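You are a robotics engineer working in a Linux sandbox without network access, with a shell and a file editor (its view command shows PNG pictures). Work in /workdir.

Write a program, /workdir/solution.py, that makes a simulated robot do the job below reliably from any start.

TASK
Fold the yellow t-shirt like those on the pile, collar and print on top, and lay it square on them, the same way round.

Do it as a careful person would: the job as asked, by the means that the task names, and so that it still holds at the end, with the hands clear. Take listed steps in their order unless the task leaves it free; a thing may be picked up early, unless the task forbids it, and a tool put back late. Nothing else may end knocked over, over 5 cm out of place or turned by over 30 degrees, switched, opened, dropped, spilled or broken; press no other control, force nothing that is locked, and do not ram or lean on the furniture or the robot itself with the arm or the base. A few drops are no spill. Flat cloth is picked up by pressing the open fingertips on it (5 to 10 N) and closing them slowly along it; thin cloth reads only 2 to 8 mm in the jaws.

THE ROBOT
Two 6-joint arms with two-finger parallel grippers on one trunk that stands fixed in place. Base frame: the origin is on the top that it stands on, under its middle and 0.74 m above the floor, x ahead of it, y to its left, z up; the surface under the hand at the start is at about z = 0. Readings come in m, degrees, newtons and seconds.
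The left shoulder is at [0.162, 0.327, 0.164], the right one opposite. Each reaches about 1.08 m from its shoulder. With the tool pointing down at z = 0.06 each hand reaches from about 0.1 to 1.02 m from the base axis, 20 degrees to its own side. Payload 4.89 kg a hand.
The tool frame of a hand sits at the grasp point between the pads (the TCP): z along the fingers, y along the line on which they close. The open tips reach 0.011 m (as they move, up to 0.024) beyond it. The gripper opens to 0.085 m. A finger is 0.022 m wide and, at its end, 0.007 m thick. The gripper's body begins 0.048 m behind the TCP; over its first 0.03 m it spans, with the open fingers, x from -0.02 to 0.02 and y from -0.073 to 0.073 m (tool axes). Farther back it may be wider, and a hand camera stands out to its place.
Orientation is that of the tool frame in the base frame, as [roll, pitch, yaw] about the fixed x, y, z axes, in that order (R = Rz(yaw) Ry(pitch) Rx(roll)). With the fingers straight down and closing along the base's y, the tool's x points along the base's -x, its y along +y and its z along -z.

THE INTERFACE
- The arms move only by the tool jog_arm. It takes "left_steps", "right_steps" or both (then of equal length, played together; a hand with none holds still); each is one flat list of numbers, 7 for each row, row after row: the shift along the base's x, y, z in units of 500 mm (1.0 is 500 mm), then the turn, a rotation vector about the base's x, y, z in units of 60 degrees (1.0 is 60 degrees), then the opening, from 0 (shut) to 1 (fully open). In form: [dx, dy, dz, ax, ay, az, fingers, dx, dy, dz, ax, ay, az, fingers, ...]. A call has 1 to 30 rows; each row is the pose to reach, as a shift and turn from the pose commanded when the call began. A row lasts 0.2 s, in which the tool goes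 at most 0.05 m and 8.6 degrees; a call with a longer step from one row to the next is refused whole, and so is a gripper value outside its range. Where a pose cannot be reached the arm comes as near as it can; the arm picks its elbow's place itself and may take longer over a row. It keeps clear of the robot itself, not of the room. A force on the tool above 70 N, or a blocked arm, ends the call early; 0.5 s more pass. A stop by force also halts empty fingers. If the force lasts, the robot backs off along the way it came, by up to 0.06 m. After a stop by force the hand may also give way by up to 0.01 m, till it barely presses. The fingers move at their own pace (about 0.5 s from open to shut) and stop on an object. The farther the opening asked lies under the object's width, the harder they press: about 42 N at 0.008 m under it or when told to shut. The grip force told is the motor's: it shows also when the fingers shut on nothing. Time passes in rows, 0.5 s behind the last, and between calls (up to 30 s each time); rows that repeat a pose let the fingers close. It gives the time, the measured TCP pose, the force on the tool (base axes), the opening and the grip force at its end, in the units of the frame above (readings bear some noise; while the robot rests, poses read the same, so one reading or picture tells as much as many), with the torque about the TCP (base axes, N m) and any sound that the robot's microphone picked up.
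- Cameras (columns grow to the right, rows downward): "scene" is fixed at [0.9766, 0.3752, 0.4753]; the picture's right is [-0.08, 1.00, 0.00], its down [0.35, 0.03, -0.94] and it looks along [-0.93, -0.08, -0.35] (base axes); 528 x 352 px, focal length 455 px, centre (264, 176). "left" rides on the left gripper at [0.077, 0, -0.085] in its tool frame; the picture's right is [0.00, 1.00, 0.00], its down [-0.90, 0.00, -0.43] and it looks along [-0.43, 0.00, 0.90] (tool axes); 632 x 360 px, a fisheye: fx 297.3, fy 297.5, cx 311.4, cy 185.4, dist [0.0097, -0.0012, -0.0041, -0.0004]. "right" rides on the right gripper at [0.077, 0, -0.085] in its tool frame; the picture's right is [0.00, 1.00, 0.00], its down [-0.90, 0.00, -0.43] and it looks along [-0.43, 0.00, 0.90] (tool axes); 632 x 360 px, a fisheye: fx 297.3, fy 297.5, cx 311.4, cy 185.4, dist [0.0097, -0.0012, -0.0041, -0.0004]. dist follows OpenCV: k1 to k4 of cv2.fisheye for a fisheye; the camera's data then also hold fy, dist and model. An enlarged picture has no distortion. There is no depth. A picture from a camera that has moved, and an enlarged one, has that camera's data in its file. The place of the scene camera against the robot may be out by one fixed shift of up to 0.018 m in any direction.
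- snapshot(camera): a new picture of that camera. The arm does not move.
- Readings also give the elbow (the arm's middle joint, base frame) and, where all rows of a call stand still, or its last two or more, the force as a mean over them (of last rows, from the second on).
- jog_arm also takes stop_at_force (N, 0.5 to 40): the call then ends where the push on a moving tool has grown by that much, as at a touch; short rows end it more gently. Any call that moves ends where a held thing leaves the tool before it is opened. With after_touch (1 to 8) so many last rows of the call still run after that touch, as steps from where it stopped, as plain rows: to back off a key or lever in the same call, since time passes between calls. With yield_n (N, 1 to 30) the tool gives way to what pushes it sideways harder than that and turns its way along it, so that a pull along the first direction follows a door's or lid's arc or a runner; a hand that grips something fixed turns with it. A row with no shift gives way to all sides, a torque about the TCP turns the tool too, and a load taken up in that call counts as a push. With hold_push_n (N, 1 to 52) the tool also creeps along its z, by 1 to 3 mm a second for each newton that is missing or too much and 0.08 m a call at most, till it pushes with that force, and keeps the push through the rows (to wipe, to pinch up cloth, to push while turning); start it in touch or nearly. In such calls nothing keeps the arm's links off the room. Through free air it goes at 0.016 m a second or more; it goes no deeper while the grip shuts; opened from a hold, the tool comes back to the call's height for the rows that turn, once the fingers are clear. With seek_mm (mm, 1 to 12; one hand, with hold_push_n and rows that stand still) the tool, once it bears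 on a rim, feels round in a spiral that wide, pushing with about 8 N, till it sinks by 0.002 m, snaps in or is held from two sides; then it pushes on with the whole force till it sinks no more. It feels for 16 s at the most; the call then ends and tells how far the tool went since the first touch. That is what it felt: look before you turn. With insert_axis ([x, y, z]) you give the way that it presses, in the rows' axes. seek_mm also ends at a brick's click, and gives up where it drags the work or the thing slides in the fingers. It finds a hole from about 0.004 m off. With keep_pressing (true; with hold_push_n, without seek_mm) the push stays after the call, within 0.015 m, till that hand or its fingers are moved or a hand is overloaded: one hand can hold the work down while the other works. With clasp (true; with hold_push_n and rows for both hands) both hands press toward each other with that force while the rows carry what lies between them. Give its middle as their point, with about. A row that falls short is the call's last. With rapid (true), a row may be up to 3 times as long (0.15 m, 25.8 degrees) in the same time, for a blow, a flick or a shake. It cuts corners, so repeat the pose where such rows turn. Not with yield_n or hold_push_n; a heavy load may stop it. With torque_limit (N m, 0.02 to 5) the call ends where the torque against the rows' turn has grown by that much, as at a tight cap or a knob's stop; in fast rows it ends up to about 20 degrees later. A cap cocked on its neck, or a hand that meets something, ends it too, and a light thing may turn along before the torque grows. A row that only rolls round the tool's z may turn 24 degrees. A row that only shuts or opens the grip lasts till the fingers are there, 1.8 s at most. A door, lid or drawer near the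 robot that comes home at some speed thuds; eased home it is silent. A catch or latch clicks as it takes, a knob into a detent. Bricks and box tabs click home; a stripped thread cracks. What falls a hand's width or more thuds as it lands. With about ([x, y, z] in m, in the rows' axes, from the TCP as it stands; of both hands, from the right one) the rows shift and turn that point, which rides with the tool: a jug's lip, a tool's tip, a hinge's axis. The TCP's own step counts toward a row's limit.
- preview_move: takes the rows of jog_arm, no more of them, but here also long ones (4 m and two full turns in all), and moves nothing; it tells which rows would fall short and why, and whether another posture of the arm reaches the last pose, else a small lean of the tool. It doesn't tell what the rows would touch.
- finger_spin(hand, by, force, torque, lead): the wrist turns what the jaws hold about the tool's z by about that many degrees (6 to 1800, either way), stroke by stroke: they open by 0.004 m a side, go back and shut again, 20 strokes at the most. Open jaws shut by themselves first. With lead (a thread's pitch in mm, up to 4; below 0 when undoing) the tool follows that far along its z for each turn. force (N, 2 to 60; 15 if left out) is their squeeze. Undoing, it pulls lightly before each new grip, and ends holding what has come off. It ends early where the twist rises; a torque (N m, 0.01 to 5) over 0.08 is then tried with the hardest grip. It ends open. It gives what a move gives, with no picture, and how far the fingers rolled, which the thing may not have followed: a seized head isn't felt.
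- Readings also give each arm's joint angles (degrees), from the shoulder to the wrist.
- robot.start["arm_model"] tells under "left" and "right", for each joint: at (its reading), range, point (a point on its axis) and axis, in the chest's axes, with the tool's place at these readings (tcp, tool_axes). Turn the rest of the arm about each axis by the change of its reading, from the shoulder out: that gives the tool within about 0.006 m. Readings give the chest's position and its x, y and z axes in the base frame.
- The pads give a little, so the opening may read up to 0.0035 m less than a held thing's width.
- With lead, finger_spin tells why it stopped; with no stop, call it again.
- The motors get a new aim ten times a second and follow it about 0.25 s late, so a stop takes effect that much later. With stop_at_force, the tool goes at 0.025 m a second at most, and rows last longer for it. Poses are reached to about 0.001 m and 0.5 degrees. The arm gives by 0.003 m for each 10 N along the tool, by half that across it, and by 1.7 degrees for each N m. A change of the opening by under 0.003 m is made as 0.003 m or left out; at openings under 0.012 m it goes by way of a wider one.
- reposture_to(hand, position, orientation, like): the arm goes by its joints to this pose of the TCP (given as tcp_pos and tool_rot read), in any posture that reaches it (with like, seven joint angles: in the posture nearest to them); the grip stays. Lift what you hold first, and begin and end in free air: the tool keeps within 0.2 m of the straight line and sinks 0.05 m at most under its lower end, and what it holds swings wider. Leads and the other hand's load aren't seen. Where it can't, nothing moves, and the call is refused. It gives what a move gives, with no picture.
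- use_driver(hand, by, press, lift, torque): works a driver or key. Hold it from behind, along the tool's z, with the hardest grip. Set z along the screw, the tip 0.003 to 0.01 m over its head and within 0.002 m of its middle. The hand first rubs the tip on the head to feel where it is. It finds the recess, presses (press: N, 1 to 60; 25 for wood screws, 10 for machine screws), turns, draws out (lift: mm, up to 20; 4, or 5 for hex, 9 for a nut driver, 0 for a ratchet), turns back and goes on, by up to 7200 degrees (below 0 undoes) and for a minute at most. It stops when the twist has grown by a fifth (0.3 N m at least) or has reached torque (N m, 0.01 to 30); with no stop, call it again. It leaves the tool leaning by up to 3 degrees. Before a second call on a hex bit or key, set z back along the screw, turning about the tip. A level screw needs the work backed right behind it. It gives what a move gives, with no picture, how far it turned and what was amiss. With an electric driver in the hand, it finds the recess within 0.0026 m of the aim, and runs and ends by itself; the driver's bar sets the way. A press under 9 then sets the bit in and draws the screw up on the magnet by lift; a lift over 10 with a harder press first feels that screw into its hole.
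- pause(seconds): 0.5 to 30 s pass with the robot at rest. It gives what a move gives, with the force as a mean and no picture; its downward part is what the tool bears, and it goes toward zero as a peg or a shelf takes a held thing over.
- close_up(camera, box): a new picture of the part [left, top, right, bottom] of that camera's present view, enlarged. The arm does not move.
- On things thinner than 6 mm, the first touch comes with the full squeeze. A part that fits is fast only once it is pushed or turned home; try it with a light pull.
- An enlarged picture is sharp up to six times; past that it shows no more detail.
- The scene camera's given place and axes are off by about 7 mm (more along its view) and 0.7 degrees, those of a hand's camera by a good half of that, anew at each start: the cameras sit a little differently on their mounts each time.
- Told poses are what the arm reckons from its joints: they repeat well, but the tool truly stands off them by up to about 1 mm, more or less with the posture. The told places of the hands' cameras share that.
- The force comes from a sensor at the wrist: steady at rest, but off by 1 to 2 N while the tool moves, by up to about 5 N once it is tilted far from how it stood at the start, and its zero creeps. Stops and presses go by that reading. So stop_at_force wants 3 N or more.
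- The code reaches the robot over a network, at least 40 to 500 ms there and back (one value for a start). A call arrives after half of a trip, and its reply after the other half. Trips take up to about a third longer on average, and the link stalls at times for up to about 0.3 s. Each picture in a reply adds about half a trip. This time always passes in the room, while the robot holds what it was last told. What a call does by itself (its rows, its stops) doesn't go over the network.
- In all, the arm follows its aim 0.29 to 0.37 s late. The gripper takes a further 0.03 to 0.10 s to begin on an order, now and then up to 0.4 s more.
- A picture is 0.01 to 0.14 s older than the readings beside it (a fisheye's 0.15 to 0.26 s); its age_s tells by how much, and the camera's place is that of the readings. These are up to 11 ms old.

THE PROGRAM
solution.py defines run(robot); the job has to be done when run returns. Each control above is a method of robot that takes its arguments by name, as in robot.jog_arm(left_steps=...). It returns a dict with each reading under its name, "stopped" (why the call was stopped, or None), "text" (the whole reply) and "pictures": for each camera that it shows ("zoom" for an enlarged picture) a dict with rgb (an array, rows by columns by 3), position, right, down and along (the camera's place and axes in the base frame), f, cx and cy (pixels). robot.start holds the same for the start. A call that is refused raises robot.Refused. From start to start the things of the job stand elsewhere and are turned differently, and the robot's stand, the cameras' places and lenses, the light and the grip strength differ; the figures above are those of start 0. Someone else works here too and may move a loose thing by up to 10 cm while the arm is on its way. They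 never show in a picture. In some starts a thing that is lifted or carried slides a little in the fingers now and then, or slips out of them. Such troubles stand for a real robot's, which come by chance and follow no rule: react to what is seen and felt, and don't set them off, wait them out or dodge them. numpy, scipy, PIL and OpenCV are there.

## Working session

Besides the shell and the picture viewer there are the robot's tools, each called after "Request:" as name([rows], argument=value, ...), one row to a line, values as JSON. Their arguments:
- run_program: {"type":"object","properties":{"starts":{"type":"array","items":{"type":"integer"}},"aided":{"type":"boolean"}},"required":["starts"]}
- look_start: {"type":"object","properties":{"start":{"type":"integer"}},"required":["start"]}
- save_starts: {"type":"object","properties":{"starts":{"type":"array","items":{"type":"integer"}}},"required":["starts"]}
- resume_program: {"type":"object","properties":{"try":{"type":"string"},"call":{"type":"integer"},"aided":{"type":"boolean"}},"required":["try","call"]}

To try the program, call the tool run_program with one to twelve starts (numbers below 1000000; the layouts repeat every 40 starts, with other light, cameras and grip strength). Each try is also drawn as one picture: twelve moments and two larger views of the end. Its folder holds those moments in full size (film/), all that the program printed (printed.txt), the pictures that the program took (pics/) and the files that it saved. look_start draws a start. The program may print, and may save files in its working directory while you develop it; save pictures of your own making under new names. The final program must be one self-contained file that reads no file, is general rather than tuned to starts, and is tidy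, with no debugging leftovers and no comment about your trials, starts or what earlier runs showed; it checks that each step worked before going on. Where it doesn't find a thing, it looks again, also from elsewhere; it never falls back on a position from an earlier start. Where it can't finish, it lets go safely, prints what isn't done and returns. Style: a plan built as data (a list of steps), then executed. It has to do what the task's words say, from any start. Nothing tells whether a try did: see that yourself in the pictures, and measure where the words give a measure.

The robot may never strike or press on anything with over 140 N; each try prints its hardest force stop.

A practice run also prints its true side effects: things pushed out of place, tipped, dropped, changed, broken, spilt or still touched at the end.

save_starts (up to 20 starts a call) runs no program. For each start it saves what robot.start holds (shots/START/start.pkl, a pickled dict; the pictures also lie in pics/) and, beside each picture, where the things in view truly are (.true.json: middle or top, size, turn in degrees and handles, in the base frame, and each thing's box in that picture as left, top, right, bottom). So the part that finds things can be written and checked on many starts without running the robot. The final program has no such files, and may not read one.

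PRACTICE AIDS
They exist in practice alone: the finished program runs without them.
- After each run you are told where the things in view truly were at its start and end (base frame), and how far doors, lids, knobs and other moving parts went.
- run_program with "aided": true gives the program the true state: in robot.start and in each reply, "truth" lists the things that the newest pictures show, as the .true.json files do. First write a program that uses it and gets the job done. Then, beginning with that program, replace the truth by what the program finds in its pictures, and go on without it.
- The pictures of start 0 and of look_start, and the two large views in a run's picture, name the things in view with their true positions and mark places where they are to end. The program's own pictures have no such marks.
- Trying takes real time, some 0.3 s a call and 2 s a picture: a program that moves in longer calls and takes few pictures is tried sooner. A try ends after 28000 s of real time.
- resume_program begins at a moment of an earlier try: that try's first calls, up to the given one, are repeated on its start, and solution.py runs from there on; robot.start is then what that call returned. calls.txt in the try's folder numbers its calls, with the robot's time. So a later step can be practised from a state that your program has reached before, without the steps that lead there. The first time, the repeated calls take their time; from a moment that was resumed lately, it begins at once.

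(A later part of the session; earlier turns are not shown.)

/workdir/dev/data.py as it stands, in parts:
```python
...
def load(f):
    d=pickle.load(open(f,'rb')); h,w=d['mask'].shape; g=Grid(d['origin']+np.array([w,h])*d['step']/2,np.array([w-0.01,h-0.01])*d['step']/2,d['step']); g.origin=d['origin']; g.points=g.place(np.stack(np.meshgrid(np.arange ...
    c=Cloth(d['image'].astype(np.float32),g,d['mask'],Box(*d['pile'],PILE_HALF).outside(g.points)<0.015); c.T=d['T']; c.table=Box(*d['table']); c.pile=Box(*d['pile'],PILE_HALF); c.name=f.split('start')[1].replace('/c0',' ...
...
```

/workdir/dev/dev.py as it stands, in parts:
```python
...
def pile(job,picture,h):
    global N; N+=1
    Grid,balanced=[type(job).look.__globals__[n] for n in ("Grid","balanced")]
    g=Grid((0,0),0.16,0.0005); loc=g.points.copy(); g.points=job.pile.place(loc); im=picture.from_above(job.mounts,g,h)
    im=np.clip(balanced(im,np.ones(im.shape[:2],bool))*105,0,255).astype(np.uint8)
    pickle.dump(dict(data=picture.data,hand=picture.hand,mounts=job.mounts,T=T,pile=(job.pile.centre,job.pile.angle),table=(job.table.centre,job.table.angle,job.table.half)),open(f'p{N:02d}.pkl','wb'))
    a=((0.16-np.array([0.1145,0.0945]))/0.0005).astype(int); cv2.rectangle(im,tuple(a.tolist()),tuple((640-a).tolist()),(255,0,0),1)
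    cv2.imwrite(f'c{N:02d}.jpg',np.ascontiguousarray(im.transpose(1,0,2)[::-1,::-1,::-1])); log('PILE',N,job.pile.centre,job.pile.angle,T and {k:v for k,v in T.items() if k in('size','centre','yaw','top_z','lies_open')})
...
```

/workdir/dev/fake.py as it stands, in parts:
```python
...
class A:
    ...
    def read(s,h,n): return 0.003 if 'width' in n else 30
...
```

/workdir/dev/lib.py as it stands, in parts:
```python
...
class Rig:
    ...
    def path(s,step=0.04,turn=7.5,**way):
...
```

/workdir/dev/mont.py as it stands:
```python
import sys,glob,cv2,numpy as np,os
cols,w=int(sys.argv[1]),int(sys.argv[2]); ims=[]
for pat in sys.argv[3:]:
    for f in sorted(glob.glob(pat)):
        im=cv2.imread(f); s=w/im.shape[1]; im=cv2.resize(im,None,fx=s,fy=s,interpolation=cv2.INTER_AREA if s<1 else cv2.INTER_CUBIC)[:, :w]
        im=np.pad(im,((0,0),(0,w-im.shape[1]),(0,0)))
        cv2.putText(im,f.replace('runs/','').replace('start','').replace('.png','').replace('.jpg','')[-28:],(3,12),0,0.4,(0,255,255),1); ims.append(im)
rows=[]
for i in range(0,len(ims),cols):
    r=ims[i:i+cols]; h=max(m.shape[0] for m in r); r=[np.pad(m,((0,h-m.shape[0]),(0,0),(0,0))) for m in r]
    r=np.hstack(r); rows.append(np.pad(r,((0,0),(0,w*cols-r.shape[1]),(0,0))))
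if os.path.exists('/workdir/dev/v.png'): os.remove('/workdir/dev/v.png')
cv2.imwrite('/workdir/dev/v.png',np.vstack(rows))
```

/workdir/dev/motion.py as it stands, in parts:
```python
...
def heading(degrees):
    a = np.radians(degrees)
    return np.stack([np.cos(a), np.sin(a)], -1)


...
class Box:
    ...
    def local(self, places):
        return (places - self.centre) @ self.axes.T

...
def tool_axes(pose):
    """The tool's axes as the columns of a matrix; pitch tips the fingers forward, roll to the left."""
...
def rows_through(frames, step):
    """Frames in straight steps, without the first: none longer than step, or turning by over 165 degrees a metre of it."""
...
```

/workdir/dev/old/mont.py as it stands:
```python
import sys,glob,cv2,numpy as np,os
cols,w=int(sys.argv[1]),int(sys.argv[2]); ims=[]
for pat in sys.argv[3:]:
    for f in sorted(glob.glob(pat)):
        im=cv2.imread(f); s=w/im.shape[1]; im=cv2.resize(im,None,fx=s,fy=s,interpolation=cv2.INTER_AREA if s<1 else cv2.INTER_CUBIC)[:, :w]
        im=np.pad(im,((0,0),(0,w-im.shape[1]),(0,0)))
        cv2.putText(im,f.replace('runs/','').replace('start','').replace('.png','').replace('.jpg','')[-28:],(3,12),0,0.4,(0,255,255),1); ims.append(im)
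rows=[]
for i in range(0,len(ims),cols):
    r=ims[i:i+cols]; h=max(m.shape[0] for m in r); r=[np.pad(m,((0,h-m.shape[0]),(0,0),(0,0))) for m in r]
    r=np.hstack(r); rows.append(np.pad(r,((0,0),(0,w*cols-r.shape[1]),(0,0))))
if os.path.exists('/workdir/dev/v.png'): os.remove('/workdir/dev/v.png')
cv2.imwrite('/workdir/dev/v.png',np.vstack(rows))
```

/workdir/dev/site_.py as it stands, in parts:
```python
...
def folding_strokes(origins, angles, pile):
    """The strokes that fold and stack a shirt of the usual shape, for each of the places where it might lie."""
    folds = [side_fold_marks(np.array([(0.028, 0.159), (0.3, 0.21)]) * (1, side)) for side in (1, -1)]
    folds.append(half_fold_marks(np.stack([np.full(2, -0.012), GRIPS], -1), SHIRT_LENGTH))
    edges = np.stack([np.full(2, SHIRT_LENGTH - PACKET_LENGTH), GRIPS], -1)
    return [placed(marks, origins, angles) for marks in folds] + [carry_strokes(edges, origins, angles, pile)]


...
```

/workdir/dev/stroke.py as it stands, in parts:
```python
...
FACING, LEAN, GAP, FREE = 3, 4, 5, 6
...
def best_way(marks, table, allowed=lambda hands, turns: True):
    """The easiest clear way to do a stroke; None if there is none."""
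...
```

```bash
cd /workdir; for s in 718 739 716; do echo == $s; grep -v "^  \[" runs/039_start$s/log.txt | sed 's/np.float64//g' | cut -c1-190 | grep -v "^hems\|^fold\|^PILE" | sed 's/pile \[.*//' ; done
```

```text
== 718
survey [ 0.26 -0.02] 0.0 [0.307 0.321] 162.22
LOOK 1 t 14.5 area 0.035 
site [0.425 0.125] -97.5 1.547
lay unravel (1, 0) span 0.287 [ 0.17  -0.325] 52.5 flip False cost 1.838 pick 0.0 way 1.269
LOOK 2 t 69.6 area 0.122 
lay open (1, 0) span 0.283 [ 0.575 -0.04 ] -180.0 flip False cost 0.738 pick 0.0 way 0.5
LOOK 3 t 101.0 area 0.134 
lay untwist (1, 0) span 0.33 [ 0.2   -0.055] 0.0 flip False cost 0.432 pick 0.137 way 0.18
LOOK 4 t 131.4 area 0.143 
lay turn (1, 0) span 0.288 [ 0.47 -0.04] -180.0 flip False cost 0.078 pick 0.0 way 0.126
LOOK 5 t 157.6 area 0.086 
lay fold (1, 0) span 0.288 [0.425 0.125] -97.5 flip False cost 4.856 pick 0.0 way 0.142
LOOK 6 t 181.6 area 0.144 
LOOK 7 t 198.4 area 0.113 
side [0.089 0.088 0.088 0.089 0.089 0.089 0.089 0.089 0.09  0.09  0.09  0.091 0.089 0.09  0.091 0.09  0.091]
LOOK 8 t 213.4 area 0.075 
side [0.078 0.08  0.082 0.083 0.083 0.083 0.083 0.083 0.083 0.083 0.083 0.084 0.084 0.084 0.084 0.084 0.084]
LOOK 9 t 230.7 area 0.037 
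half [ 0.206 -0.089] [0.424 0.092] [[-0.089 -0.087 -0.087 -0.087 -0.087 -0.088 -0.087 -0.087]
 [ 0.088  0.09   0.089  0.089  0.09   0.09   0.09   0.091]] [0.208 0.208]
inspect [0.009 0.024] [0.006 0.01 ] [0.014 0.021] 6.414
Could not check that it lies square: the shirt lies past the pile's edge.
lay unravel (1, 0) span 0.118 [ 0.53  -0.295] 142.5 flip False cost 1.023 pick 0.027 way 0.37
LOOK 12 t 299.4 area 0.046 
lay unravel (1, 0) span 0.265 [ 0.575 -0.085] -180.0 flip False cost 1.146 pick 0.0 way 0.661
LOOK 13 t 327.9 area 0.079 
lay unravel (1, 0) span 0.431 [ 0.455 -0.19 ] 150.0 flip False cost 0.85 pick 0.003 way 0.619
LOOK 14 t 361.6 area 0.089 
lay unravel (0, 1) span 0.396 [ 0.56 -0.16] 172.5 flip False cost 1.417 pick 0.0 way 0.663
LOOK 15 t 393.5 area 0.09 
lay unravel (0, 1) span 0.414 [ 0.455 -0.19 ] 150.0 flip False cost 0.719 pick 0.0 way 0.38
LOOK 16 t 424.7 area 0.085 
lay open (1, 0) span 0.288 [ 0.575 -0.04 ] -180.0 flip False cost 0.736 pick 0.0 way 0.495
LOOK 17 t 450.8 area 0.098 
lay unravel (1, 0) span 0.438 [ 0.455 -0.19 ] 150.0 flip False cost 0.812 pick 0.0 way 0.532
LOOK 18 t 479.5 area 0.092 
lay unravel (1, 0) span 0.448 [ 0.455 -0.19 ] 150.0 flip False cost 0.844 pick 0.0 way 0.579
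LOOK 19 t 511.6 area 0.121 
lay open (0, 1) span 0.288 [ 0.11  -0.025] -7.5 flip False cost 1.424 pick 0.125 way 0.122
LOOK 20 t 536.9 area 0.138 
lay untwist (0, 1) span 0.309 [ 0.395 -0.31 ] 97.5 flip False cost 1.139 pick 0.0 way 0.462
LOOK 21 t 567.4 area 0.143 
lay fold (0, 1) span 0.288 [ 0.215 -0.28 ] 37.5 flip False cost 3.578 pick 0.089 way 1.196
LOOK 22 t 595.4 area 0.139 
LOOK 23 t 616.0 area 0.104 
side [0.078 0.079 0.079 0.08  0.081 0.081 0.081 0.082 0.081 0.082 0.081 0.081 0.081 0.081 0.08  0.08  0.08 ]
LOOK 24 t 630.6 area 0.073 
side [0.086 0.086 0.086 0.086 0.086 0.087 0.087 0.087 0.087 0.087 0.087 0.087 0.088 0.089 0.091 0.093 0.094]
Traceback (most recent call last):
  File "solution.py", line 1586, in run
    try: real_run(robot)
         ~~~~~~~~^^^^^^^
  File "solution.py", line 1568, in run
    step.action(job, *step.arguments)
    ~~~~~~~~~~~^^^^^^^^^^^^^^^^^^^^^^
  File "solution.py", line 1513, in fold_in_half
    local = self.shirt.local(self.look(0.015).outline)
                             ~~~~~~~~~^^^^^^^
  File "solution.py", line 1268, in look
    picture = self.look_from_above(places)
  File "solution.py", line 1253, in look_from_above
    self.go(frame, [frame] * 3)
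    ~~~~~~~^^^^^^^^^^^^^^^^^^^^
  File "solution.py", line 1205, in go
    self.arms.move([start] * bool(attempt) + stops + list(then), 0.11)
    ~~~~~~~~~~~~~~^^^^^^^^^^^^^^^^^^^^^^^^^^^^^^^^^^^^^^^^^^^^^^^^^^^^
  File "solution.py", line 252, in move
    if self.play(rows, **({"rapid": True} if step > 0.05 else {})):
       ~~~~~~~~~^^^^^^^^^^^^^^^^^^^^^^^^^^^^^^^^^^^^^^^^^^^^^^^^^^
  File "solution.py", line 237, in play
    dev.trace(self.reply)  # DEV
    ~~~~~~~~~^^^^^^^^^^^^
  File "/workdir/dev/dev.py", line 36, in trace
    if r['time_s']>CAP and min(r['left_tcp_pos'][2],r['right_tcp_pos'][2])>0.3 and min(r['left_gripper_width'],r['right_gripper_width'])>0.07: raise RuntimeError('time cap')
                                                                                                                                               ^^^^^^^^^^^^^^^^^^^^^^^^^^^^^^
RuntimeError: time cap
== 739
survey [ 0.163 -0.077] 44.5 [0.15  0.187] -152.286
LOOK 1 t 16.5 area 0.035 
site [ 0.17 -0.1 ] -7.5 1.644
lay unravel (0, 1) span 0.294 [ 0.56  -0.325] 142.5 flip False cost 1.411 pick 0.079 way 0.368
LOOK 2 t 77.3 area 0.121 
lay open (1, 0) span 0.289 [ 0.53 -0.34] 142.5 flip False cost 2.256 pick 0.0 way 0.416
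LOOK 3 t 111.6 area 0.129 
lay untwist (0, 1) span 0.331 [ 0.485 -0.325] 127.5 flip False cost 0.862 pick 0.063 way 0.354
LOOK 4 t 146.7 area 0.128 
lay fold (0, 1) span 0.288 [ 0.17 -0.1 ] -7.5 flip False cost 3.364 pick 0.101 way 0.472
LOOK 5 t 176.8 area 0.139 
LOOK 6 t 197.3 area 0.103 
side [0.077 0.078 0.08  0.081 0.082 0.083 0.083 0.083 0.084 0.084 0.084 0.084 0.083 0.083 0.083 0.083 0.084]
LOOK 7 t 217.7 area 0.076 
side [0.089 0.09  0.092 0.093 0.094 0.094 0.094 0.094 0.094 0.094 0.093 0.092 0.091 0.09  0.091 0.092 0.092]
LOOK 8 t 243.2 area 0.037 
half [ 0.206 -0.101] [0.416 0.091] [[-0.101 -0.1   -0.101 -0.1   -0.099 -0.098 -0.094 -0.094]
 [ 0.091  0.089  0.09   0.09   0.089  0.088  0.088  0.087]] [0.206 0.207]
inspect [0.008 0.019] [0.004 0.002] [ 0.003 -0.014] -4.129
Could not check that it lies square: the shirt lies past the pile's edge.
lay unravel (1, 0) span 0.123 [ 0.59 -0.28] 157.5 flip False cost 1.224 pick 0.301 way 0.282
LOOK 11 t 319.9 area 0.044 
BLOCKED a pinch took no cloth
LOOK 12 t 333.7 area 0.043 
lay unravel (0, 1) span 0.23 [ 0.545 -0.325] 142.5 flip False cost 1.229 pick 0.0 way 0.385
LOOK 13 t 369.0 area 0.056 
lay unravel (1, 0) span 0.463 [ 0.245 -0.295] 52.5 flip False cost 1.091 pick 0.0 way 0.561
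LOOK 14 t 405.4 area 0.083 
lay open (0, 1) span 0.274 [ 0.23  -0.295] 30.0 flip False cost 1.745 pick 0.244 way 1.037
LOOK 15 t 440.2 area 0.129 
lay untwist (0, 1) span 0.3 [ 0.485 -0.325] 142.5 flip True cost 1.307 pick 0.417 way 0.557
LOOK 16 t 479.7 area 0.133 
lay fold (0, 1) span 0.288 [ 0.17 -0.1 ] -7.5 flip False cost 3.364 pick 0.618 way 0.472
LOOK 17 t 509.8 area 0.137 
LOOK 18 t 529.0 area 0.105 
side [0.079 0.082 0.083 0.084 0.085 0.086 0.086 0.086 0.087 0.087 0.086 0.086 0.086 0.086 0.086 0.086 0.085]
LOOK 19 t 547.9 area 0.07 
side [0.079 0.08  0.083 0.085 0.088 0.09  0.092 0.094 0.095 0.097 0.098 0.099 0.1   0.1   0.101 0.102 0.102]
LOOK 20 t 572.2 area 0.035 
half [ 0.2 -0.1] [0.413 0.08 ] [[-0.094 -0.095 -0.097 -0.099 -0.1   -0.1   -0.099 -0.099]
 [ 0.08   0.079  0.078  0.078  0.077  0.077  0.076  0.075]] [0.2   0.205]
inspect [0.    0.011] [0.006 0.002] [ 0.008 -0.001] -1.916
The shirt is folded and lies on the pile.
== 716
survey [ 0.31 -0.07] 0.0 [0.472 0.215] -177.842
LOOK 1 t 15.6 area 0.035 
site [ 0.17 -0.07] -15.0 1.024
lay unravel (1, 0) span 0.294 [ 0.62 -0.16] -180.0 flip True cost 1.746 pick 0.0 way 0.977
LOOK 2 t 72.9 area 0.12 
lay open (0, 1) span 0.207 [ 0.575 -0.175] 172.5 flip False cost 1.107 pick 0.629 way 0.375
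LOOK 3 t 107.8 area 0.121 
SHORT ["right hand out of reach, approached as far as the arm can: row 3 (row 3: the arm would meet the robot's body; short by 0.003 m and 1.0 degrees)"]
SHORT ["right hand out of reach, approached as far as the arm can: row 1 (row 1: the arm would meet the robot's body; short by 0.029 m and 4.0 degrees)"]
BLOCKED a hand fell short
LOOK 4 t 122.8 area 0.121 
SHORT ["right hand out of reach, approached as far as the arm can: row 8 (row 8: the arm would meet the robot's body; short by 0.007 m and 1.0 degrees)"]
SHORT ["right hand out of reach, approached as far as the arm can: row 1 (row 1: the arm would meet the robot's body; short by 0.035 m and 3.0 degrees)"]
BLOCKED a hand fell short
SHORT ["right hand out of reach, approached as far as the arm can: row 1 (row 1: the arm would meet the robot's body; short by 0.007 m and 1.0 degrees)"]
LOOK 5 t 134.9 area 0.121 
lay turn (1, 0) span 0.274 [0.38  0.035] -105.0 flip False cost 0.767 pick 0.0 way 0.071
LOOK 6 t 170.1 area 0.074 
lay fold (0, 1) span 0.277 [ 0.125 -0.055] -22.5 flip False cost 1.594 pick 0.0 way 0.357
LOOK 7 t 198.5 area 0.13 
lay turn (1, 0) span 0.273 [0.38  0.035] -105.0 flip True cost 0.926 pick 0.249 way 0.008
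LOOK 8 t 227.5 area 0.078 
lay fold (0, 1) span 0.288 [ 0.125 -0.055] -22.5 flip False cost 1.626 pick 0.001 way 0.314
LOOK 9 t 265.3 area 0.133 
lay untwist (0, 1) span 0.394 [ 0.5  -0.22] 157.5 flip False cost 1.168 pick 0.0 way 0.633
LOOK 10 t 295.1 area 0.143 
lay fold (0, 1) span 0.288 [ 0.125 -0.055] -22.5 flip False cost 1.621 pick 0.334 way 0.304
LOOK 11 t 321.6 area 0.138 
LOOK 12 t 340.1 area 0.106 
side [0.084 0.085 0.085 0.087 0.085 0.086 0.086 0.086 0.086 0.086 0.086 0.086 0.087 0.087 0.087 0.087 0.087]
LOOK 13 t 360.7 area 0.074 
side [0.077 0.079 0.081 0.083 0.084 0.085 0.085 0.085 0.084 0.084 0.083 0.082 0.081 0.082 0.084 0.085 0.085]
LOOK 14 t 381.6 area 0.036 
half [ 0.202 -0.09 ] [0.419 0.087] [[-0.09  -0.089 -0.088 -0.088 -0.088 -0.088 -0.088 -0.089]
 [ 0.086  0.086  0.087  0.087  0.087  0.086  0.086  0.085]] [0.203 0.202]
inspect [0.01  0.007] [0.005 0.002] [ 0.022 -0.01 ] -0.783
The shirt is folded and lies on the pile.
```

```bash
cd /workdir; for s in 750 710; do echo == $s; grep -v "^  \[" runs/039_start$s/log.txt | sed 's/np.float64//g' | cut -c1-190 | grep -v "^fold\|^PILE" | sed 's/ (\[\[.*//' ; done
```

```text
== 750
survey [0.111 0.031] 44.5 [0.473 0.149] 135.751
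LOOK 1 t 16.9 area 0.034 pile [0.473 0.146] 135.218
site [0.17  0.215] -75.0 6.781
hems [((0.43), (0.25), (0.205)), ((0.39), (0.18), (0.268))] False
lay unravel (1, 0) span 0.285 [0.14  0.245] -67.5 flip True cost 10.284 pick 0.12 way 2.108
LOOK 2 t 85.3 area 0.107 pile [0.473 0.145] 134.943
hems [((0.77), (0.88), (0.202)), ((0.71), (0.76), (0.232))] True
lay unravel (1, 0) span 0.448 [0.185 0.26 ] -75.0 flip False cost 10.576 pick 1.754 way 1.671
LOOK 3 t 140.3 area 0.075 pile [0.468 0.147] 135.499
hems [((0.56), (0.43), (0.299)), ((0.59), (0.43), (0.256))] False
lay unravel (0, 1) span 0.378 [0.155 0.305] -75.0 flip False cost 9.041 pick 0.0 way 1.898
LOOK 4 t 181.9 area 0.053 pile [0.468 0.147] 135.608
hems [((0.35), (0.37), (0.343)), ((0.46), (0.35), (0.272))] False
lay unravel (1, 0) span 0.406 [0.17 0.23] -67.5 flip True cost 10.626 pick 1.862 way 2.61
LOOK 5 t 227.5 area 0.089 pile [0.468 0.148] 136.709
hems [((0.71), (0.54), (0.325)), ((0.55), (0.43), (0.296))] False
lay unravel (1, 0) span 0.52 [ 0.515 -0.04 ] 135.0 flip False cost 9.5 pick 0.0 way 0.852
LOOK 6 t 265.1 area 0.059 pile [0.468 0.148] 136.709
hems [((0.49), (0.24), (0.303)), ((0.5), (0.13), (0.223))] True
lay unravel (0, 1) span 0.454 [0.125 0.02 ] -37.5 flip False cost 9.067 pick 0.0 way 1.272
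LOOK 7 t 300.4 area 0.088 pile [0.47  0.149] 136.329
hems [((0.61), (0.66), (0.289)), ((0.61), (0.25), (0.215))] False
lay open (1, 0) span 0.294 [ 0.365 -0.13 ] 120.0 flip False cost 8.034 pick 0.014 way 0.738
LOOK 8 t 337.2 area 0.116 pile [0.47  0.149] 135.59
hems [((0.88), (1.16), (0.286)), ((0.74), (0.4), (0.35))] True
lay turn (0, 1) span 0.281 [0.23  0.065] -97.5 flip True cost 3.962 pick 0.0 way 1.842
LOOK 9 t 377.1 area 0.068 pile [0.47  0.149] 135.512
hems [((0.47), (0.99), (0.307)), ((0.27), (0.68), (0.314))] False
lay unravel (1, 0) span 0.52 [0.335 0.305] -22.5 flip False cost 12.64 pick 0.542 way 1.23
LOOK 10 t 419.7 area 0.049 pile [0.47  0.149] 135.512
hems [((0.62), (0.46), (0.305)), ((0.39), (0.14), (0.214))] False
lay unravel (0, 1) span 0.377 [0.155 0.305] -75.0 flip False cost 9.236 pick 0.0 way 2.146
LOOK 11 t 458.0 area 0.094 pile [0.47  0.149] 135.512
hems [((0.62), (0.29), (0.305)), ((0.63), (0.24), (0.235))] True
lay unravel (1, 0) span 0.435 [ 0.095 -0.01 ] -37.5 flip True cost 8.329 pick 0.536 way 1.093
LOOK 12 t 492.2 area 0.103 pile [0.47  0.149] 135.512
hems [((0.68), (0.64), (0.275)), ((0.66), (0.48), (0.314))] False
lay open (1, 0) span 0.293 [ 0.365 -0.13 ] 120.0 flip False cost 8.017 pick 0.014 way 0.676
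LOOK 13 t 527.2 area 0.127 pile [0.47  0.149] 135.512
hems [((0.91), (0.99), (0.312)), ((0.83), (0.56), (0.231))] False
lay fold (1, 0) span 0.288 [0.17  0.215] -75.0 flip False cost 11.634 pick 0.0 way 1.536
LOOK 14 t 571.5 area 0.133 pile [0.47  0.149] 135.512
hems [((0.9), (0.79), (0.318)), ((0.78), (0.6), (0.247))] False
lay fold (1, 0) span 0.288 [0.17  0.215] -75.0 flip False cost 11.373 pick 0.759 way 1.548
Could not spread the shirt out on its face: the shirt does not lie flat.
LOOK 15 t 608.7 area 0.129 pile [0.47  0.149] 135.512
hems [((0.91), (0.72), (0.314)), ((0.77), (0.59), (0.253))] False
lay open (1, 0) span 0.288 [ 0.365 -0.13 ] 120.0 flip False cost 8.124 pick 0.787 way 0.749
Traceback (most recent call last):
  File "solution.py", line 1586, in run
    try: real_run(robot)
         ~~~~~~~~^^^^^^^
  File "solution.py", line 1568, in run
    step.action(job, *step.arguments)
    ~~~~~~~~~~~^^^^^^^^^^^^^^^^^^^^^^
  File "solution.py", line 1443, in flatten
    cloth = self.look()
  File "solution.py", line 1268, in look
    picture = self.look_from_above(places)
  File "solution.py", line 1253, in look_from_above
    self.go(frame, [frame] * 3)
    ~~~~~~~^^^^^^^^^^^^^^^^^^^^
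  File "solution.py", line 1205, in go
    self.arms.move([start] * bool(attempt) + stops + list(then), 0.11)
    ~~~~~~~~~~~~~~^^^^^^^^^^^^^^^^^^^^^^^^^^^^^^^^^^^^^^^^^^^^^^^^^^^^
  File "solution.py", line 252, in move
    if self.play(rows, **({"rapid": True} if step > 0.05 else {})):
       ~~~~~~~~~^^^^^^^^^^^^^^^^^^^^^^^^^^^^^^^^^^^^^^^^^^^^^^^^^^
  File "solution.py", line 237, in play
    dev.trace(self.reply)  # DEV
    ~~~~~~~~~^^^^^^^^^^^^
  File "/workdir/dev/dev.py", line 36, in trace
    if r['time_s']>CAP and min(r['left_tcp_pos'][2],r['right_tcp_pos'][2])>0.3 and min(r['left_gripper_width'],r['right_gripper_width'])>0.07: raise RuntimeError('time cap')
                                                                                                                                               ^^^^^^^^^^^^^^^^^^^^^^^^^^^^^^
RuntimeError: time cap
== 710
survey [0.113 0.029] 44.5 [0.472 0.149] 135.161
LOOK 1 t 12.9 area 0.034 pile [0.472 0.147] 134.86
site [0.17  0.215] -75.0 6.696
hems [((0.42), (0.25), (0.203)), ((0.35), (0.17), (0.268))] False
lay unravel (1, 0) span 0.288 [ 0.335 -0.16 ] 120.0 flip True cost 11.102 pick 0.119 way 1.257
LOOK 2 t 76.0 area 0.113 pile [0.472 0.147] 135.137
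hems [((0.79), (0.72), (0.185)), ((0.7), (0.6), (0.216))] True
lay unravel (0, 1) span 0.435 [ 0.095 -0.01 ] -37.5 flip False cost 7.229 pick 0.084 way 0.916
LOOK 3 t 116.6 area 0.089 pile [0.472 0.146] 135.394
hems [((0.64), (0.32), (0.279)), ((0.41), (0.2), (0.298))] True
lay unravel (0, 1) span 0.418 [ 0.095 -0.01 ] -37.5 flip True cost 7.699 pick 0.108 way 1.195
LOOK 4 t 159.1 area 0.088 pile [0.471 0.146] 134.95
hems [((0.61), (0.65), (0.302)), ((0.39), (0.31), (0.294))] False
lay open (1, 0) span 0.288 [ 0.365 -0.13 ] 120.0 flip False cost 8.06 pick 0.088 way 0.672
LOOK 5 t 189.3 area 0.12 pile [0.472 0.146] 135.2
hems [((0.9), (1.01), (0.316)), ((0.84), (0.61), (0.232))] False
lay turn (1, 0) span 0.288 [ 0.35  -0.115] 157.5 flip False cost 1.43 pick 0.0 way 0.241
LOOK 6 t 219.5 area 0.081 pile [0.472 0.146] 135.2
hems [((0.54), (1.14), (0.317)), ((0.52), (0.53), (0.293))] False
lay fold (1, 0) span 0.288 [0.17  0.215] -75.0 flip False cost 11.337 pick 0.0 way 1.646
LOOK 7 t 251.2 area 0.127 pile [0.47  0.146] 135.319
hems [((0.92), (0.83), (0.316)), ((0.79), (0.64), (0.248))] False
LOOK 8 t 275.8 area 0.096 pile [0.47  0.147] 135.422
side [0.077 0.079 0.08  0.081 0.082 0.084 0.085 0.086 0.088 0.089 0.09  0.09  0.09  0.09  0.091 0.091 0.091]
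LOOK 9 t 292.4 area 0.073 pile [0.47  0.146] 135.484
side [0.086 0.087 0.087 0.088 0.088 0.088 0.087 0.087 0.087 0.086 0.086 0.086 0.086 0.093 0.092 0.089 0.088]
LOOK 10 t 318.5 area 0.036 pile [0.468 0.147] 136.596
half [ 0.199 -0.095] [0.417 0.086] [[-0.095 -0.094 -0.094 -0.093 -0.094 -0.092 -0.093 -0.095]
 [ 0.084  0.084  0.084  0.084  0.085  0.085  0.086  0.086]] [0.204 0.205]
inspect [0.009 0.012] [0.007 0.003] [ 0.002 -0.036] -5.216
Could not check that it lies square: the print is off the middle of the pile.
lay unravel (1, 0) span 0.128 [ 0.335 -0.16 ] 120.0 flip False cost 5.318 pick 0.256 way 0.549
LOOK 13 t 387.4 area 0.042 pile [0.47  0.149] 136.266
hems [((0.47), (0.08), (0.182)), ((0.31), (0.03), (0.198))] True
BLOCKED a pinch took no cloth
LOOK 14 t 400.1 area 0.041 pile [0.472 0.146] 136.043
hems [((0.47), (0.07), (0.186)), ((0.29), (-0.0), (0.195))] True
lay unravel (0, 1) span 0.245 [ 0.29 -0.16] 105.0 flip False cost 7.965 pick 0.0 way 0.883
LOOK 15 t 436.5 area 0.052 pile [0.471 0.147] 136.885
hems [((0.29), (0.31), (0.307)), ((0.37), (0.28), (0.296))] False
lay unravel (0, 1) span 0.299 [0.11 0.32] -67.5 flip False cost 9.061 pick 0.211 way 1.599
LOOK 16 t 475.4 area 0.045 pile [0.47  0.147] 136.374
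hems [((0.37), (0.34), (0.312)), ((0.33), (0.28), (0.226))] False
lay unravel (1, 0) span 0.356 [0.125 0.275] -67.5 flip True cost 9.49 pick 0.184 way 2.27
LOOK 17 t 511.6 area 0.076 pile [0.47  0.147] 136.118
hems [((0.58), (0.56), (0.252)), ((0.56), (0.32), (0.272))] True
lay unravel (0, 1) span 0.346 [0.26 0.32] -45.0 flip False cost 9.627 pick 0.143 way 0.526
LOOK 18 t 545.9 area 0.052 pile [0.472 0.147] 135.888
hems [((0.44), (0.24), (0.234)), ((0.24), (0.21), (0.172))] False
BLOCKED a pinch took no cloth
LOOK 19 t 562.8 area 0.052 pile [0.468 0.149] 135.834
hems [((0.51), (0.26), (0.171)), ((0.44), (0.25), (0.226))] False
lay unravel (0, 1) span 0.504 [0.365 0.305] -45.0 flip True cost 9.753 pick 1.648 way 0.15
LOOK 20 t 599.0 area 0.05 pile [0.468 0.149] 135.834
hems [((0.46), (0.4), (0.308)), ((0.44), (0.37), (0.326))] False
lay unravel (0, 1) span 0.437 [ 0.095 -0.01 ] -37.5 flip False cost 7.223 pick 0.0 way 0.897
LOOK 21 t 639.4 area 0.069 pile [0.466 0.145] 138.699
hems [((0.41), (0.29), (0.308)), ((0.37), (0.27), (0.343))] False
lay unravel (0, 1) span 0.461 [0.125 0.035] -37.5 flip False cost 8.566 pick 0.144 way 1.246
Traceback (most recent call last):
  File "solution.py", line 1586, in run
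    try: real_run(robot)
         ~~~~~~~~^^^^^^^
  File "solution.py", line 1568, in run
    step.action(job, *step.arguments)
    ~~~~~~~~~~~^^^^^^^^^^^^^^^^^^^^^^
  File "solution.py", line 1443, in flatten
    cloth = self.look()
  File "solution.py", line 1268, in look
    picture = self.look_from_above(places)
  File "solution.py", line 1253, in look_from_above
    self.go(frame, [frame] * 3)
    ~~~~~~~^^^^^^^^^^^^^^^^^^^^
  File "solution.py", line 1205, in go
    self.arms.move([start] * bool(attempt) + stops + list(then), 0.11)
    ~~~~~~~~~~~~~~^^^^^^^^^^^^^^^^^^^^^^^^^^^^^^^^^^^^^^^^^^^^^^^^^^^^
  File "solution.py", line 252, in move
    if self.play(rows, **({"rapid": True} if step > 0.05 else {})):
       ~~~~~~~~~^^^^^^^^^^^^^^^^^^^^^^^^^^^^^^^^^^^^^^^^^^^^^^^^^^
  File "solution.py", line 237, in play
    dev.trace(self.reply)  # DEV
    ~~~~~~~~~^^^^^^^^^^^^
  File "/workdir/dev/dev.py", line 36, in trace
    if r['time_s']>CAP and min(r['left_tcp_pos'][2],r['right_tcp_pos'][2])>0.3 and min(r['left_gripper_width'],r['right_gripper_width'])>0.07: raise RuntimeError('time cap')
                                                                                                                                               ^^^^^^^^^^^^^^^^^^^^^^^^^^^^^^
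RuntimeError: time cap
```

```bash
cd /workdir; python3 dev/mont.py 6 300 'runs/039_start718/c0[69].jpg' 'runs/039_start718/c11.jpg' 'runs/039_start739/c0[58].jpg' 'runs/039_start739/c10.jpg' 'runs/039_start710/c07.jpg' 'runs/039_start710/c1[02].jpg' 'runs/038_start619/c07.jpg' 'runs/038_start619/c1[02].jpg' 'runs/038_start630/c08.jpg' 'runs/038_start630/c1[13].jpg' 'runs/038_start659/c0[58].jpg' 'runs/038_start659/c10.jpg'; cp dev/v.png dev/v2.png; python3 dev/mont.py 5 360 'runs/039_start750/c*.jpg'; grep -h "^inspect" runs/03[0-9]_*/log.txt
```

```text
inspect [-0.13  -0.116] [0.108 0.1  ] 4.135
inspect [-0.127 -0.094] [0.109 0.114] -4.868
inspect [-0.128 -0.097] [0.106 0.108] -2.042
inspect [0.005 0.011] [0.005 0.002] [ 0.015 -0.009] -4.542
inspect [0.009 0.015] [0.004 0.003] [0.013 0.007] 0.514
inspect [0.01  0.003] [0.004 0.003] [0.011 0.008] 2.991
inspect [0.009 0.006] [0.002 0.004] [0.012 0.007] 3.49
inspect [0.004 0.004] [0.004 0.003] [0.013 0.003] 0.585
inspect [0.012 0.002] [0.004 0.005] [0.021 0.004] 1.209
inspect [0.001 0.004] [0.008 0.005] [ 0.011 -0.015] 4.094
inspect [0.001 0.008] [0.003 0.003] [ 0.029 -0.026] -3.566
inspect [0.012 0.006] [0.001 0.002] [0.015 0.017] 3.322
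inspect [0.006 0.006] [0.003 0.003] [0.001 0.021] 6.142
inspect [0.01  0.004] [0.005 0.003] [0.014 0.009] -0.242
inspect [-0.001  0.012] [0.007 0.006] [ 0.008 -0.028] -5.807
inspect [0.004 0.001] [0.005 0.002] [ 0.003 -0.007] 0.214
inspect [0.011 0.015] [0.007 0.006] [ 0.027 -0.003] -0.477
inspect [0.015 0.01 ] [0.005 0.004] [ 0.003 -0.017] -8.726
inspect [0.008 0.023] [0.007 0.01 ] [ 0.012 -0.015] -2.08
inspect [ 0.001 -0.001] [0.006 0.004] [0.005 0.01 ] 3.942
inspect [0.006 0.002] [0.004 0.003] [ 0.016 -0.017] -0.288
inspect [0.009 0.005] [0.006 0.002] [0.019 0.016] 1.527
inspect [0.005 0.015] [0.012 0.006] [ 0.009 -0.008] 0.072
inspect [0.009 0.012] [0.007 0.003] [ 0.002 -0.036] -5.216
inspect [0.002 0.001] [0.004 0.003] [0.01  0.001] -2.027
inspect [0.01  0.007] [0.005 0.002] [ 0.022 -0.01 ] -0.783
inspect [0.009 0.024] [0.006 0.01 ] [0.014 0.021] 6.414
inspect [0.008 0.019] [0.004 0.002] [ 0.003 -0.014] -4.129
inspect [0.    0.011] [0.006 0.002] [ 0.008 -0.001] -1.916
inspect [0.004 0.017] [0.005 0.008] [0.007 0.015] 3.587
```

View /workdir/dev/v2.png

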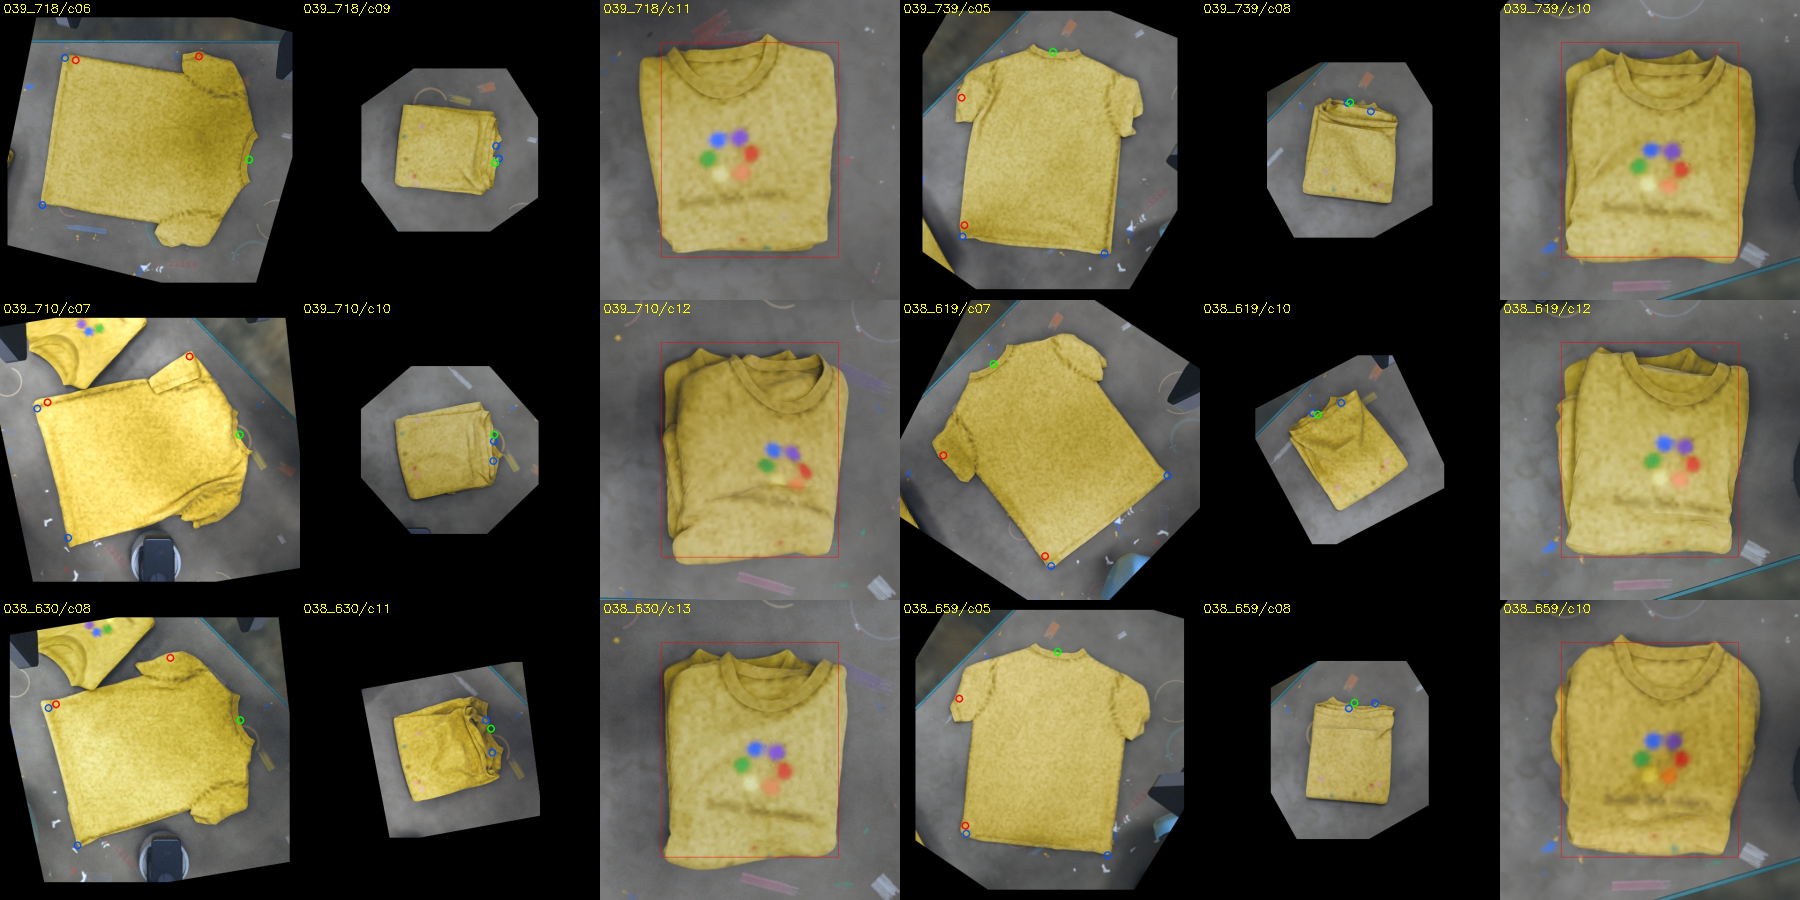

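View /workdir/dev/v.png

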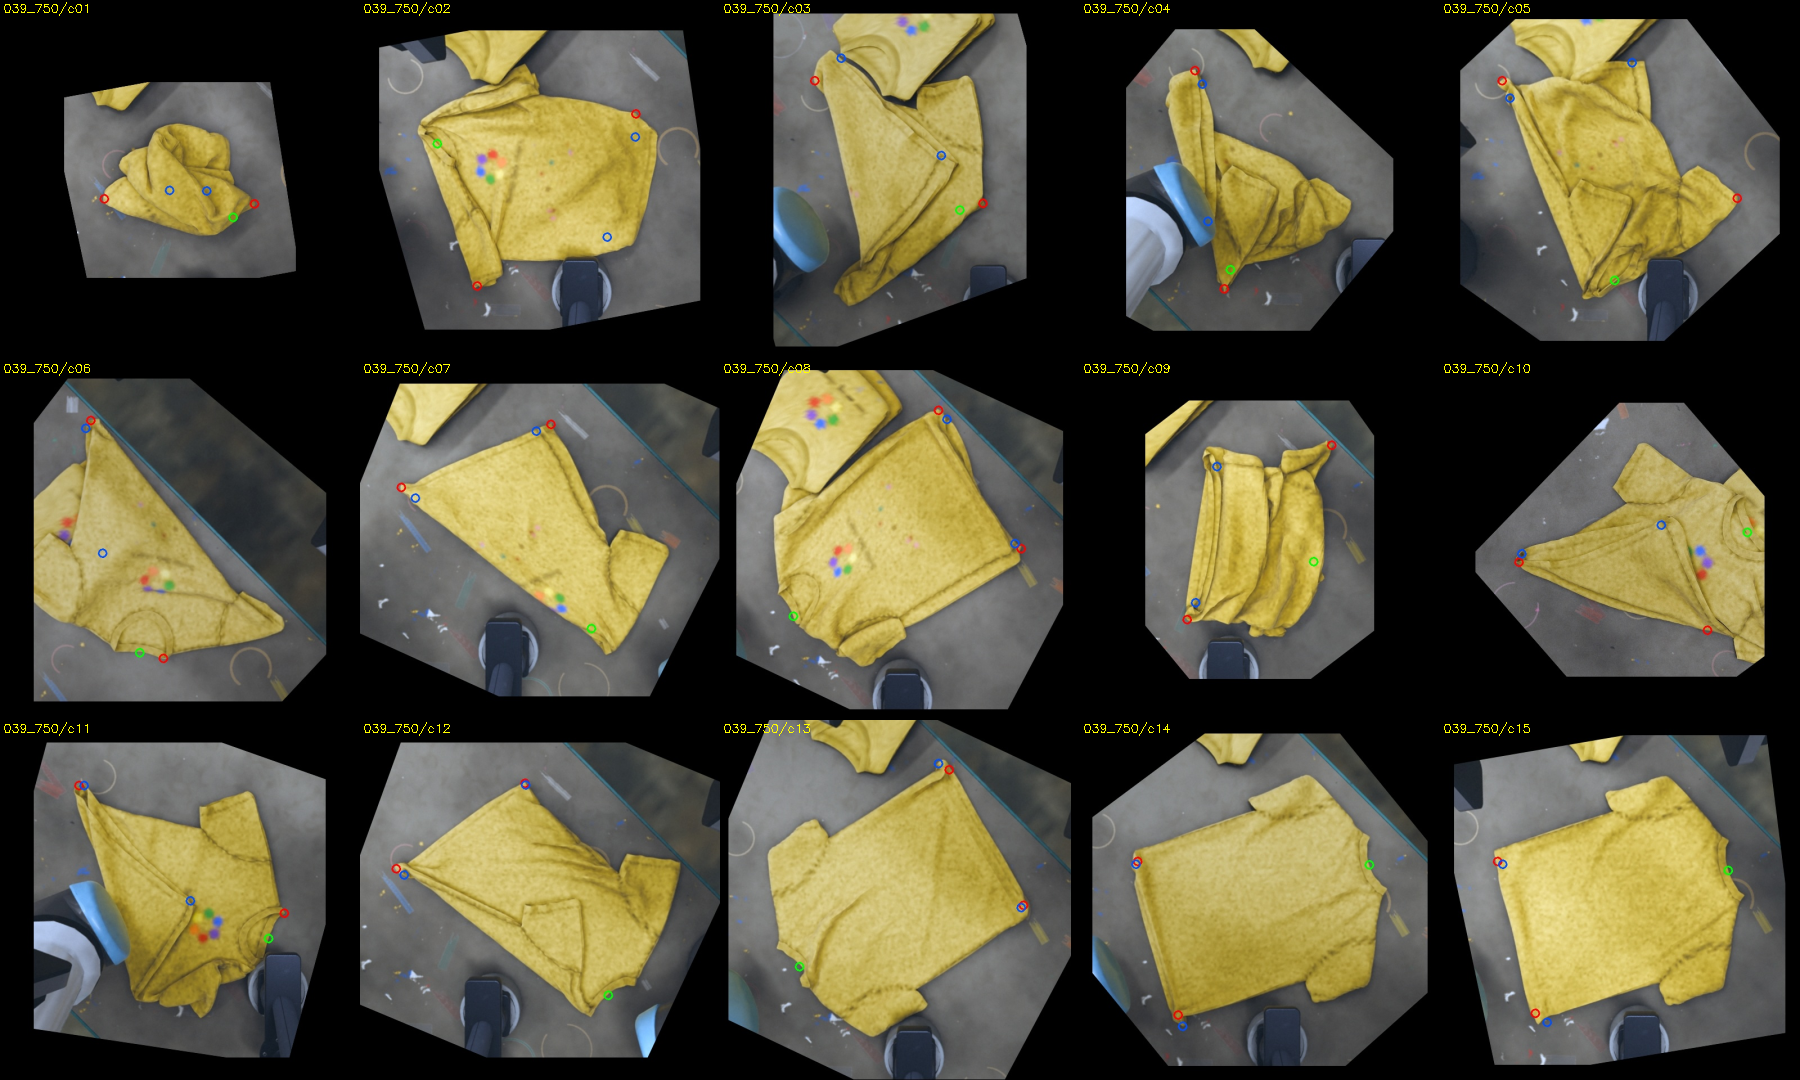

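```bash
cd /workdir/dev; cat > t37.py <<'EOF'
from data import *
import re,glob,os
num=lambda s:[float(x) for x in re.findall(r'-?\d+\.?\d*',s)]
R=[]
for f in sorted(glob.glob('/workdir/runs/03[2-9]_*/log.txt')):
    L=open(f).read().split('\n'); d=os.path.dirname(f)
    for i,l in enumerate(L):
        if l.startswith('lay fold'): v=num(l.split('span')[1]); o,a=np.array(v[1:3]),v[3]
        if l.startswith('LOOK'): n=int(l.split()[1])
        if l.startswith('half'): half=num(l)
        if l.startswith('inspect'):
            v=num(l)
            if len(v)<7: continue
            c=load(f'{d}/c{n:02d}.pkl'); pile=c.pile
            st=folding_strokes(o[None],np.array([a]),pile)[3][0]; w=best_way(st,c.table)
            if not w: continue
            mid=st[:,:,:2].mean(1); sw=pile.local(mid[17])-pile.local(mid[13]); turn=st[17,0,FACING]-st[13,0,FACING]
            nrows=len(rows_through(w.frames[9:18],0.03)); nlast=len(rows_through(w.frames[16:18],0.03)); vel=sw/4/nlast/0.2
            ax=tool_axes(w.frames); lat=ax[...,:2,2]@pile.axes[1]  # fingers' lean to the pile's left
            ax0=ax[9,:,:2,2]@heading(a+90)
            R.append((v[5],v[6],vel[1],vel[0],turn,*lat[18],nrows%30)); print(d[-12:],'err %.3f %5.1f'%(v[5],v[6]),'vel',vel.round(2),'turn %4.0f'%turn,'lean',lat[18].round(2),lat[20].round(2),'rows',nrows,nrows%30,flush=True)
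R=np.array(R); print(np.corrcoef(R.T)[:2].round(2))
EOF
python3 t37.py
```

```text
036_start560 err -0.009  -4.5 vel [ 0.04 -0.13] turn   79 lean [-0.08 -0.34] [-0.03 -0.28] rows 39 9
036_start569 err 0.007   0.5 vel [ 0.05 -0.11] turn   -2 lean [-0.17 -0.14] [-0.49 -0.48] rows 29 29
036_start572 err 0.008   3.0 vel [-0.02 -0.14] turn   58 lean [-0.03  0.01] [0. 0.] rows 31 1
036_start574 err 0.007   3.5 vel [ 0.12 -0.08] turn   -1 lean [-0.13 -0.33] [-0.   -0.21] rows 33 3
036_start576 err 0.003   0.6 vel [ 0.03 -0.13] turn   27 lean [-0.01 -0.  ] [-0. -0.] rows 29 29
036_start577 err 0.004   1.2 vel [ 0.06 -0.13] turn  -19 lean [0.05 0.05] [-0.01 -0.05] rows 25 25
036_start578 err -0.015   4.1 vel [ 0.   -0.14] turn   44 lean [-0.13 -0.1 ] [-0.03 -0.07] rows 29 29
036_start584 err -0.026  -3.6 vel [-0.  -0.1] turn  101 lean [-0.06 -0.17] [ 0.   -0.09] rows 38 8
036_start587 err 0.017   3.3 vel [ 0.08 -0.11] turn   14 lean [-0.01 -0.25] [-0.01 -0.17] rows 37 7
036_start588 err 0.021   6.1 vel [ 0.1  -0.07] turn   -2 lean [0.05 0.  ] [0.17 0.  ] rows 33 3
036_start599 err 0.009  -0.2 vel [ 0.09 -0.08] turn    3 lean [ 0.11 -0.  ] [ 0.05 -0.01] rows 30 0
038_start619 err -0.028  -5.8 vel [ 0.08 -0.09] turn  -10 lean [-0.06 -0.01] [-0.33 -0.27] rows 33 3
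038_start621 err -0.007   0.2 vel [ 0.04 -0.11] turn   35 lean [ 0.   -0.21] [-0.   -0.31] rows 33 3
038_start622 err -0.003  -0.5 vel [ 0.09 -0.1 ] turn   22 lean [-0.22 -0.27] [-0.07 -0.08] rows 33 3
038_start630 err -0.017  -8.7 vel [ 0.06 -0.11] turn   30 lean [-0.   -0.07] [-0.   -0.18] rows 29 29
038_start659 err -0.015  -2.1 vel [ 0.05 -0.09] turn   35 lean [-0.63 -0.75] [-0.56 -0.65] rows 38 8
038_start663 err 0.010   3.9 vel [ 0.03 -0.11] turn   47 lean [0.03 0.  ] [ 0.05 -0.  ] rows 29 29
039_start701 err -0.017  -0.3 vel [ 0.03 -0.12] turn   42 lean [ 0.   -0.21] [-0.   -0.31] rows 33 3
039_start702 err 0.016   1.5 vel [ 0.08 -0.12] turn   33 lean [-0.23 -0.23] [-0.09 -0.08] rows 36 6
039_start703 err -0.008   0.1 vel [ 0.01 -0.13] turn   54 lean [ 0.05 -0.  ] [ 0.11 -0.04] rows 29 29
039_start710 err -0.036  -5.2 vel [ 0.06 -0.11] turn   32 lean [-0.   -0.07] [ 0.02 -0.1 ] rows 29 29
039_start714 err 0.001  -2.0 vel [ 0.1  -0.09] turn    9 lean [0.14 0.04] [0.06 0.01] rows 33 3
039_start716 err -0.010  -0.8 vel [ 0.03 -0.13] turn   26 lean [0. 0.] [ 0. -0.] rows 29 29
039_start718 err 0.021   6.4 vel [ 0.07 -0.11] turn   80 lean [-0.06 -0.25] [ 0.01 -0.17] rows 40 10
039_start739 err -0.014  -4.1 vel [ 0.07 -0.1 ] turn   36 lean [-0.06  0.  ] [-0.36 -0.13] rows 37 7
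039_start739 err -0.001  -1.9 vel [ 0.07 -0.1 ] turn   34 lean [-0.1 -0. ] [-0.28 -0.13] rows 37 7
039_start743 err 0.015   3.6 vel [ 0.02 -0.11] turn   47 lean [0.03 0.  ] [ 0.03 -0.  ] rows 29 29
[[ 1.    0.78  0.14  0.26 -0.17  0.14  0.08 -0.13]
 [ 0.78  1.    0.   -0.02 -0.03  0.07  0.01 -0.02]]
```

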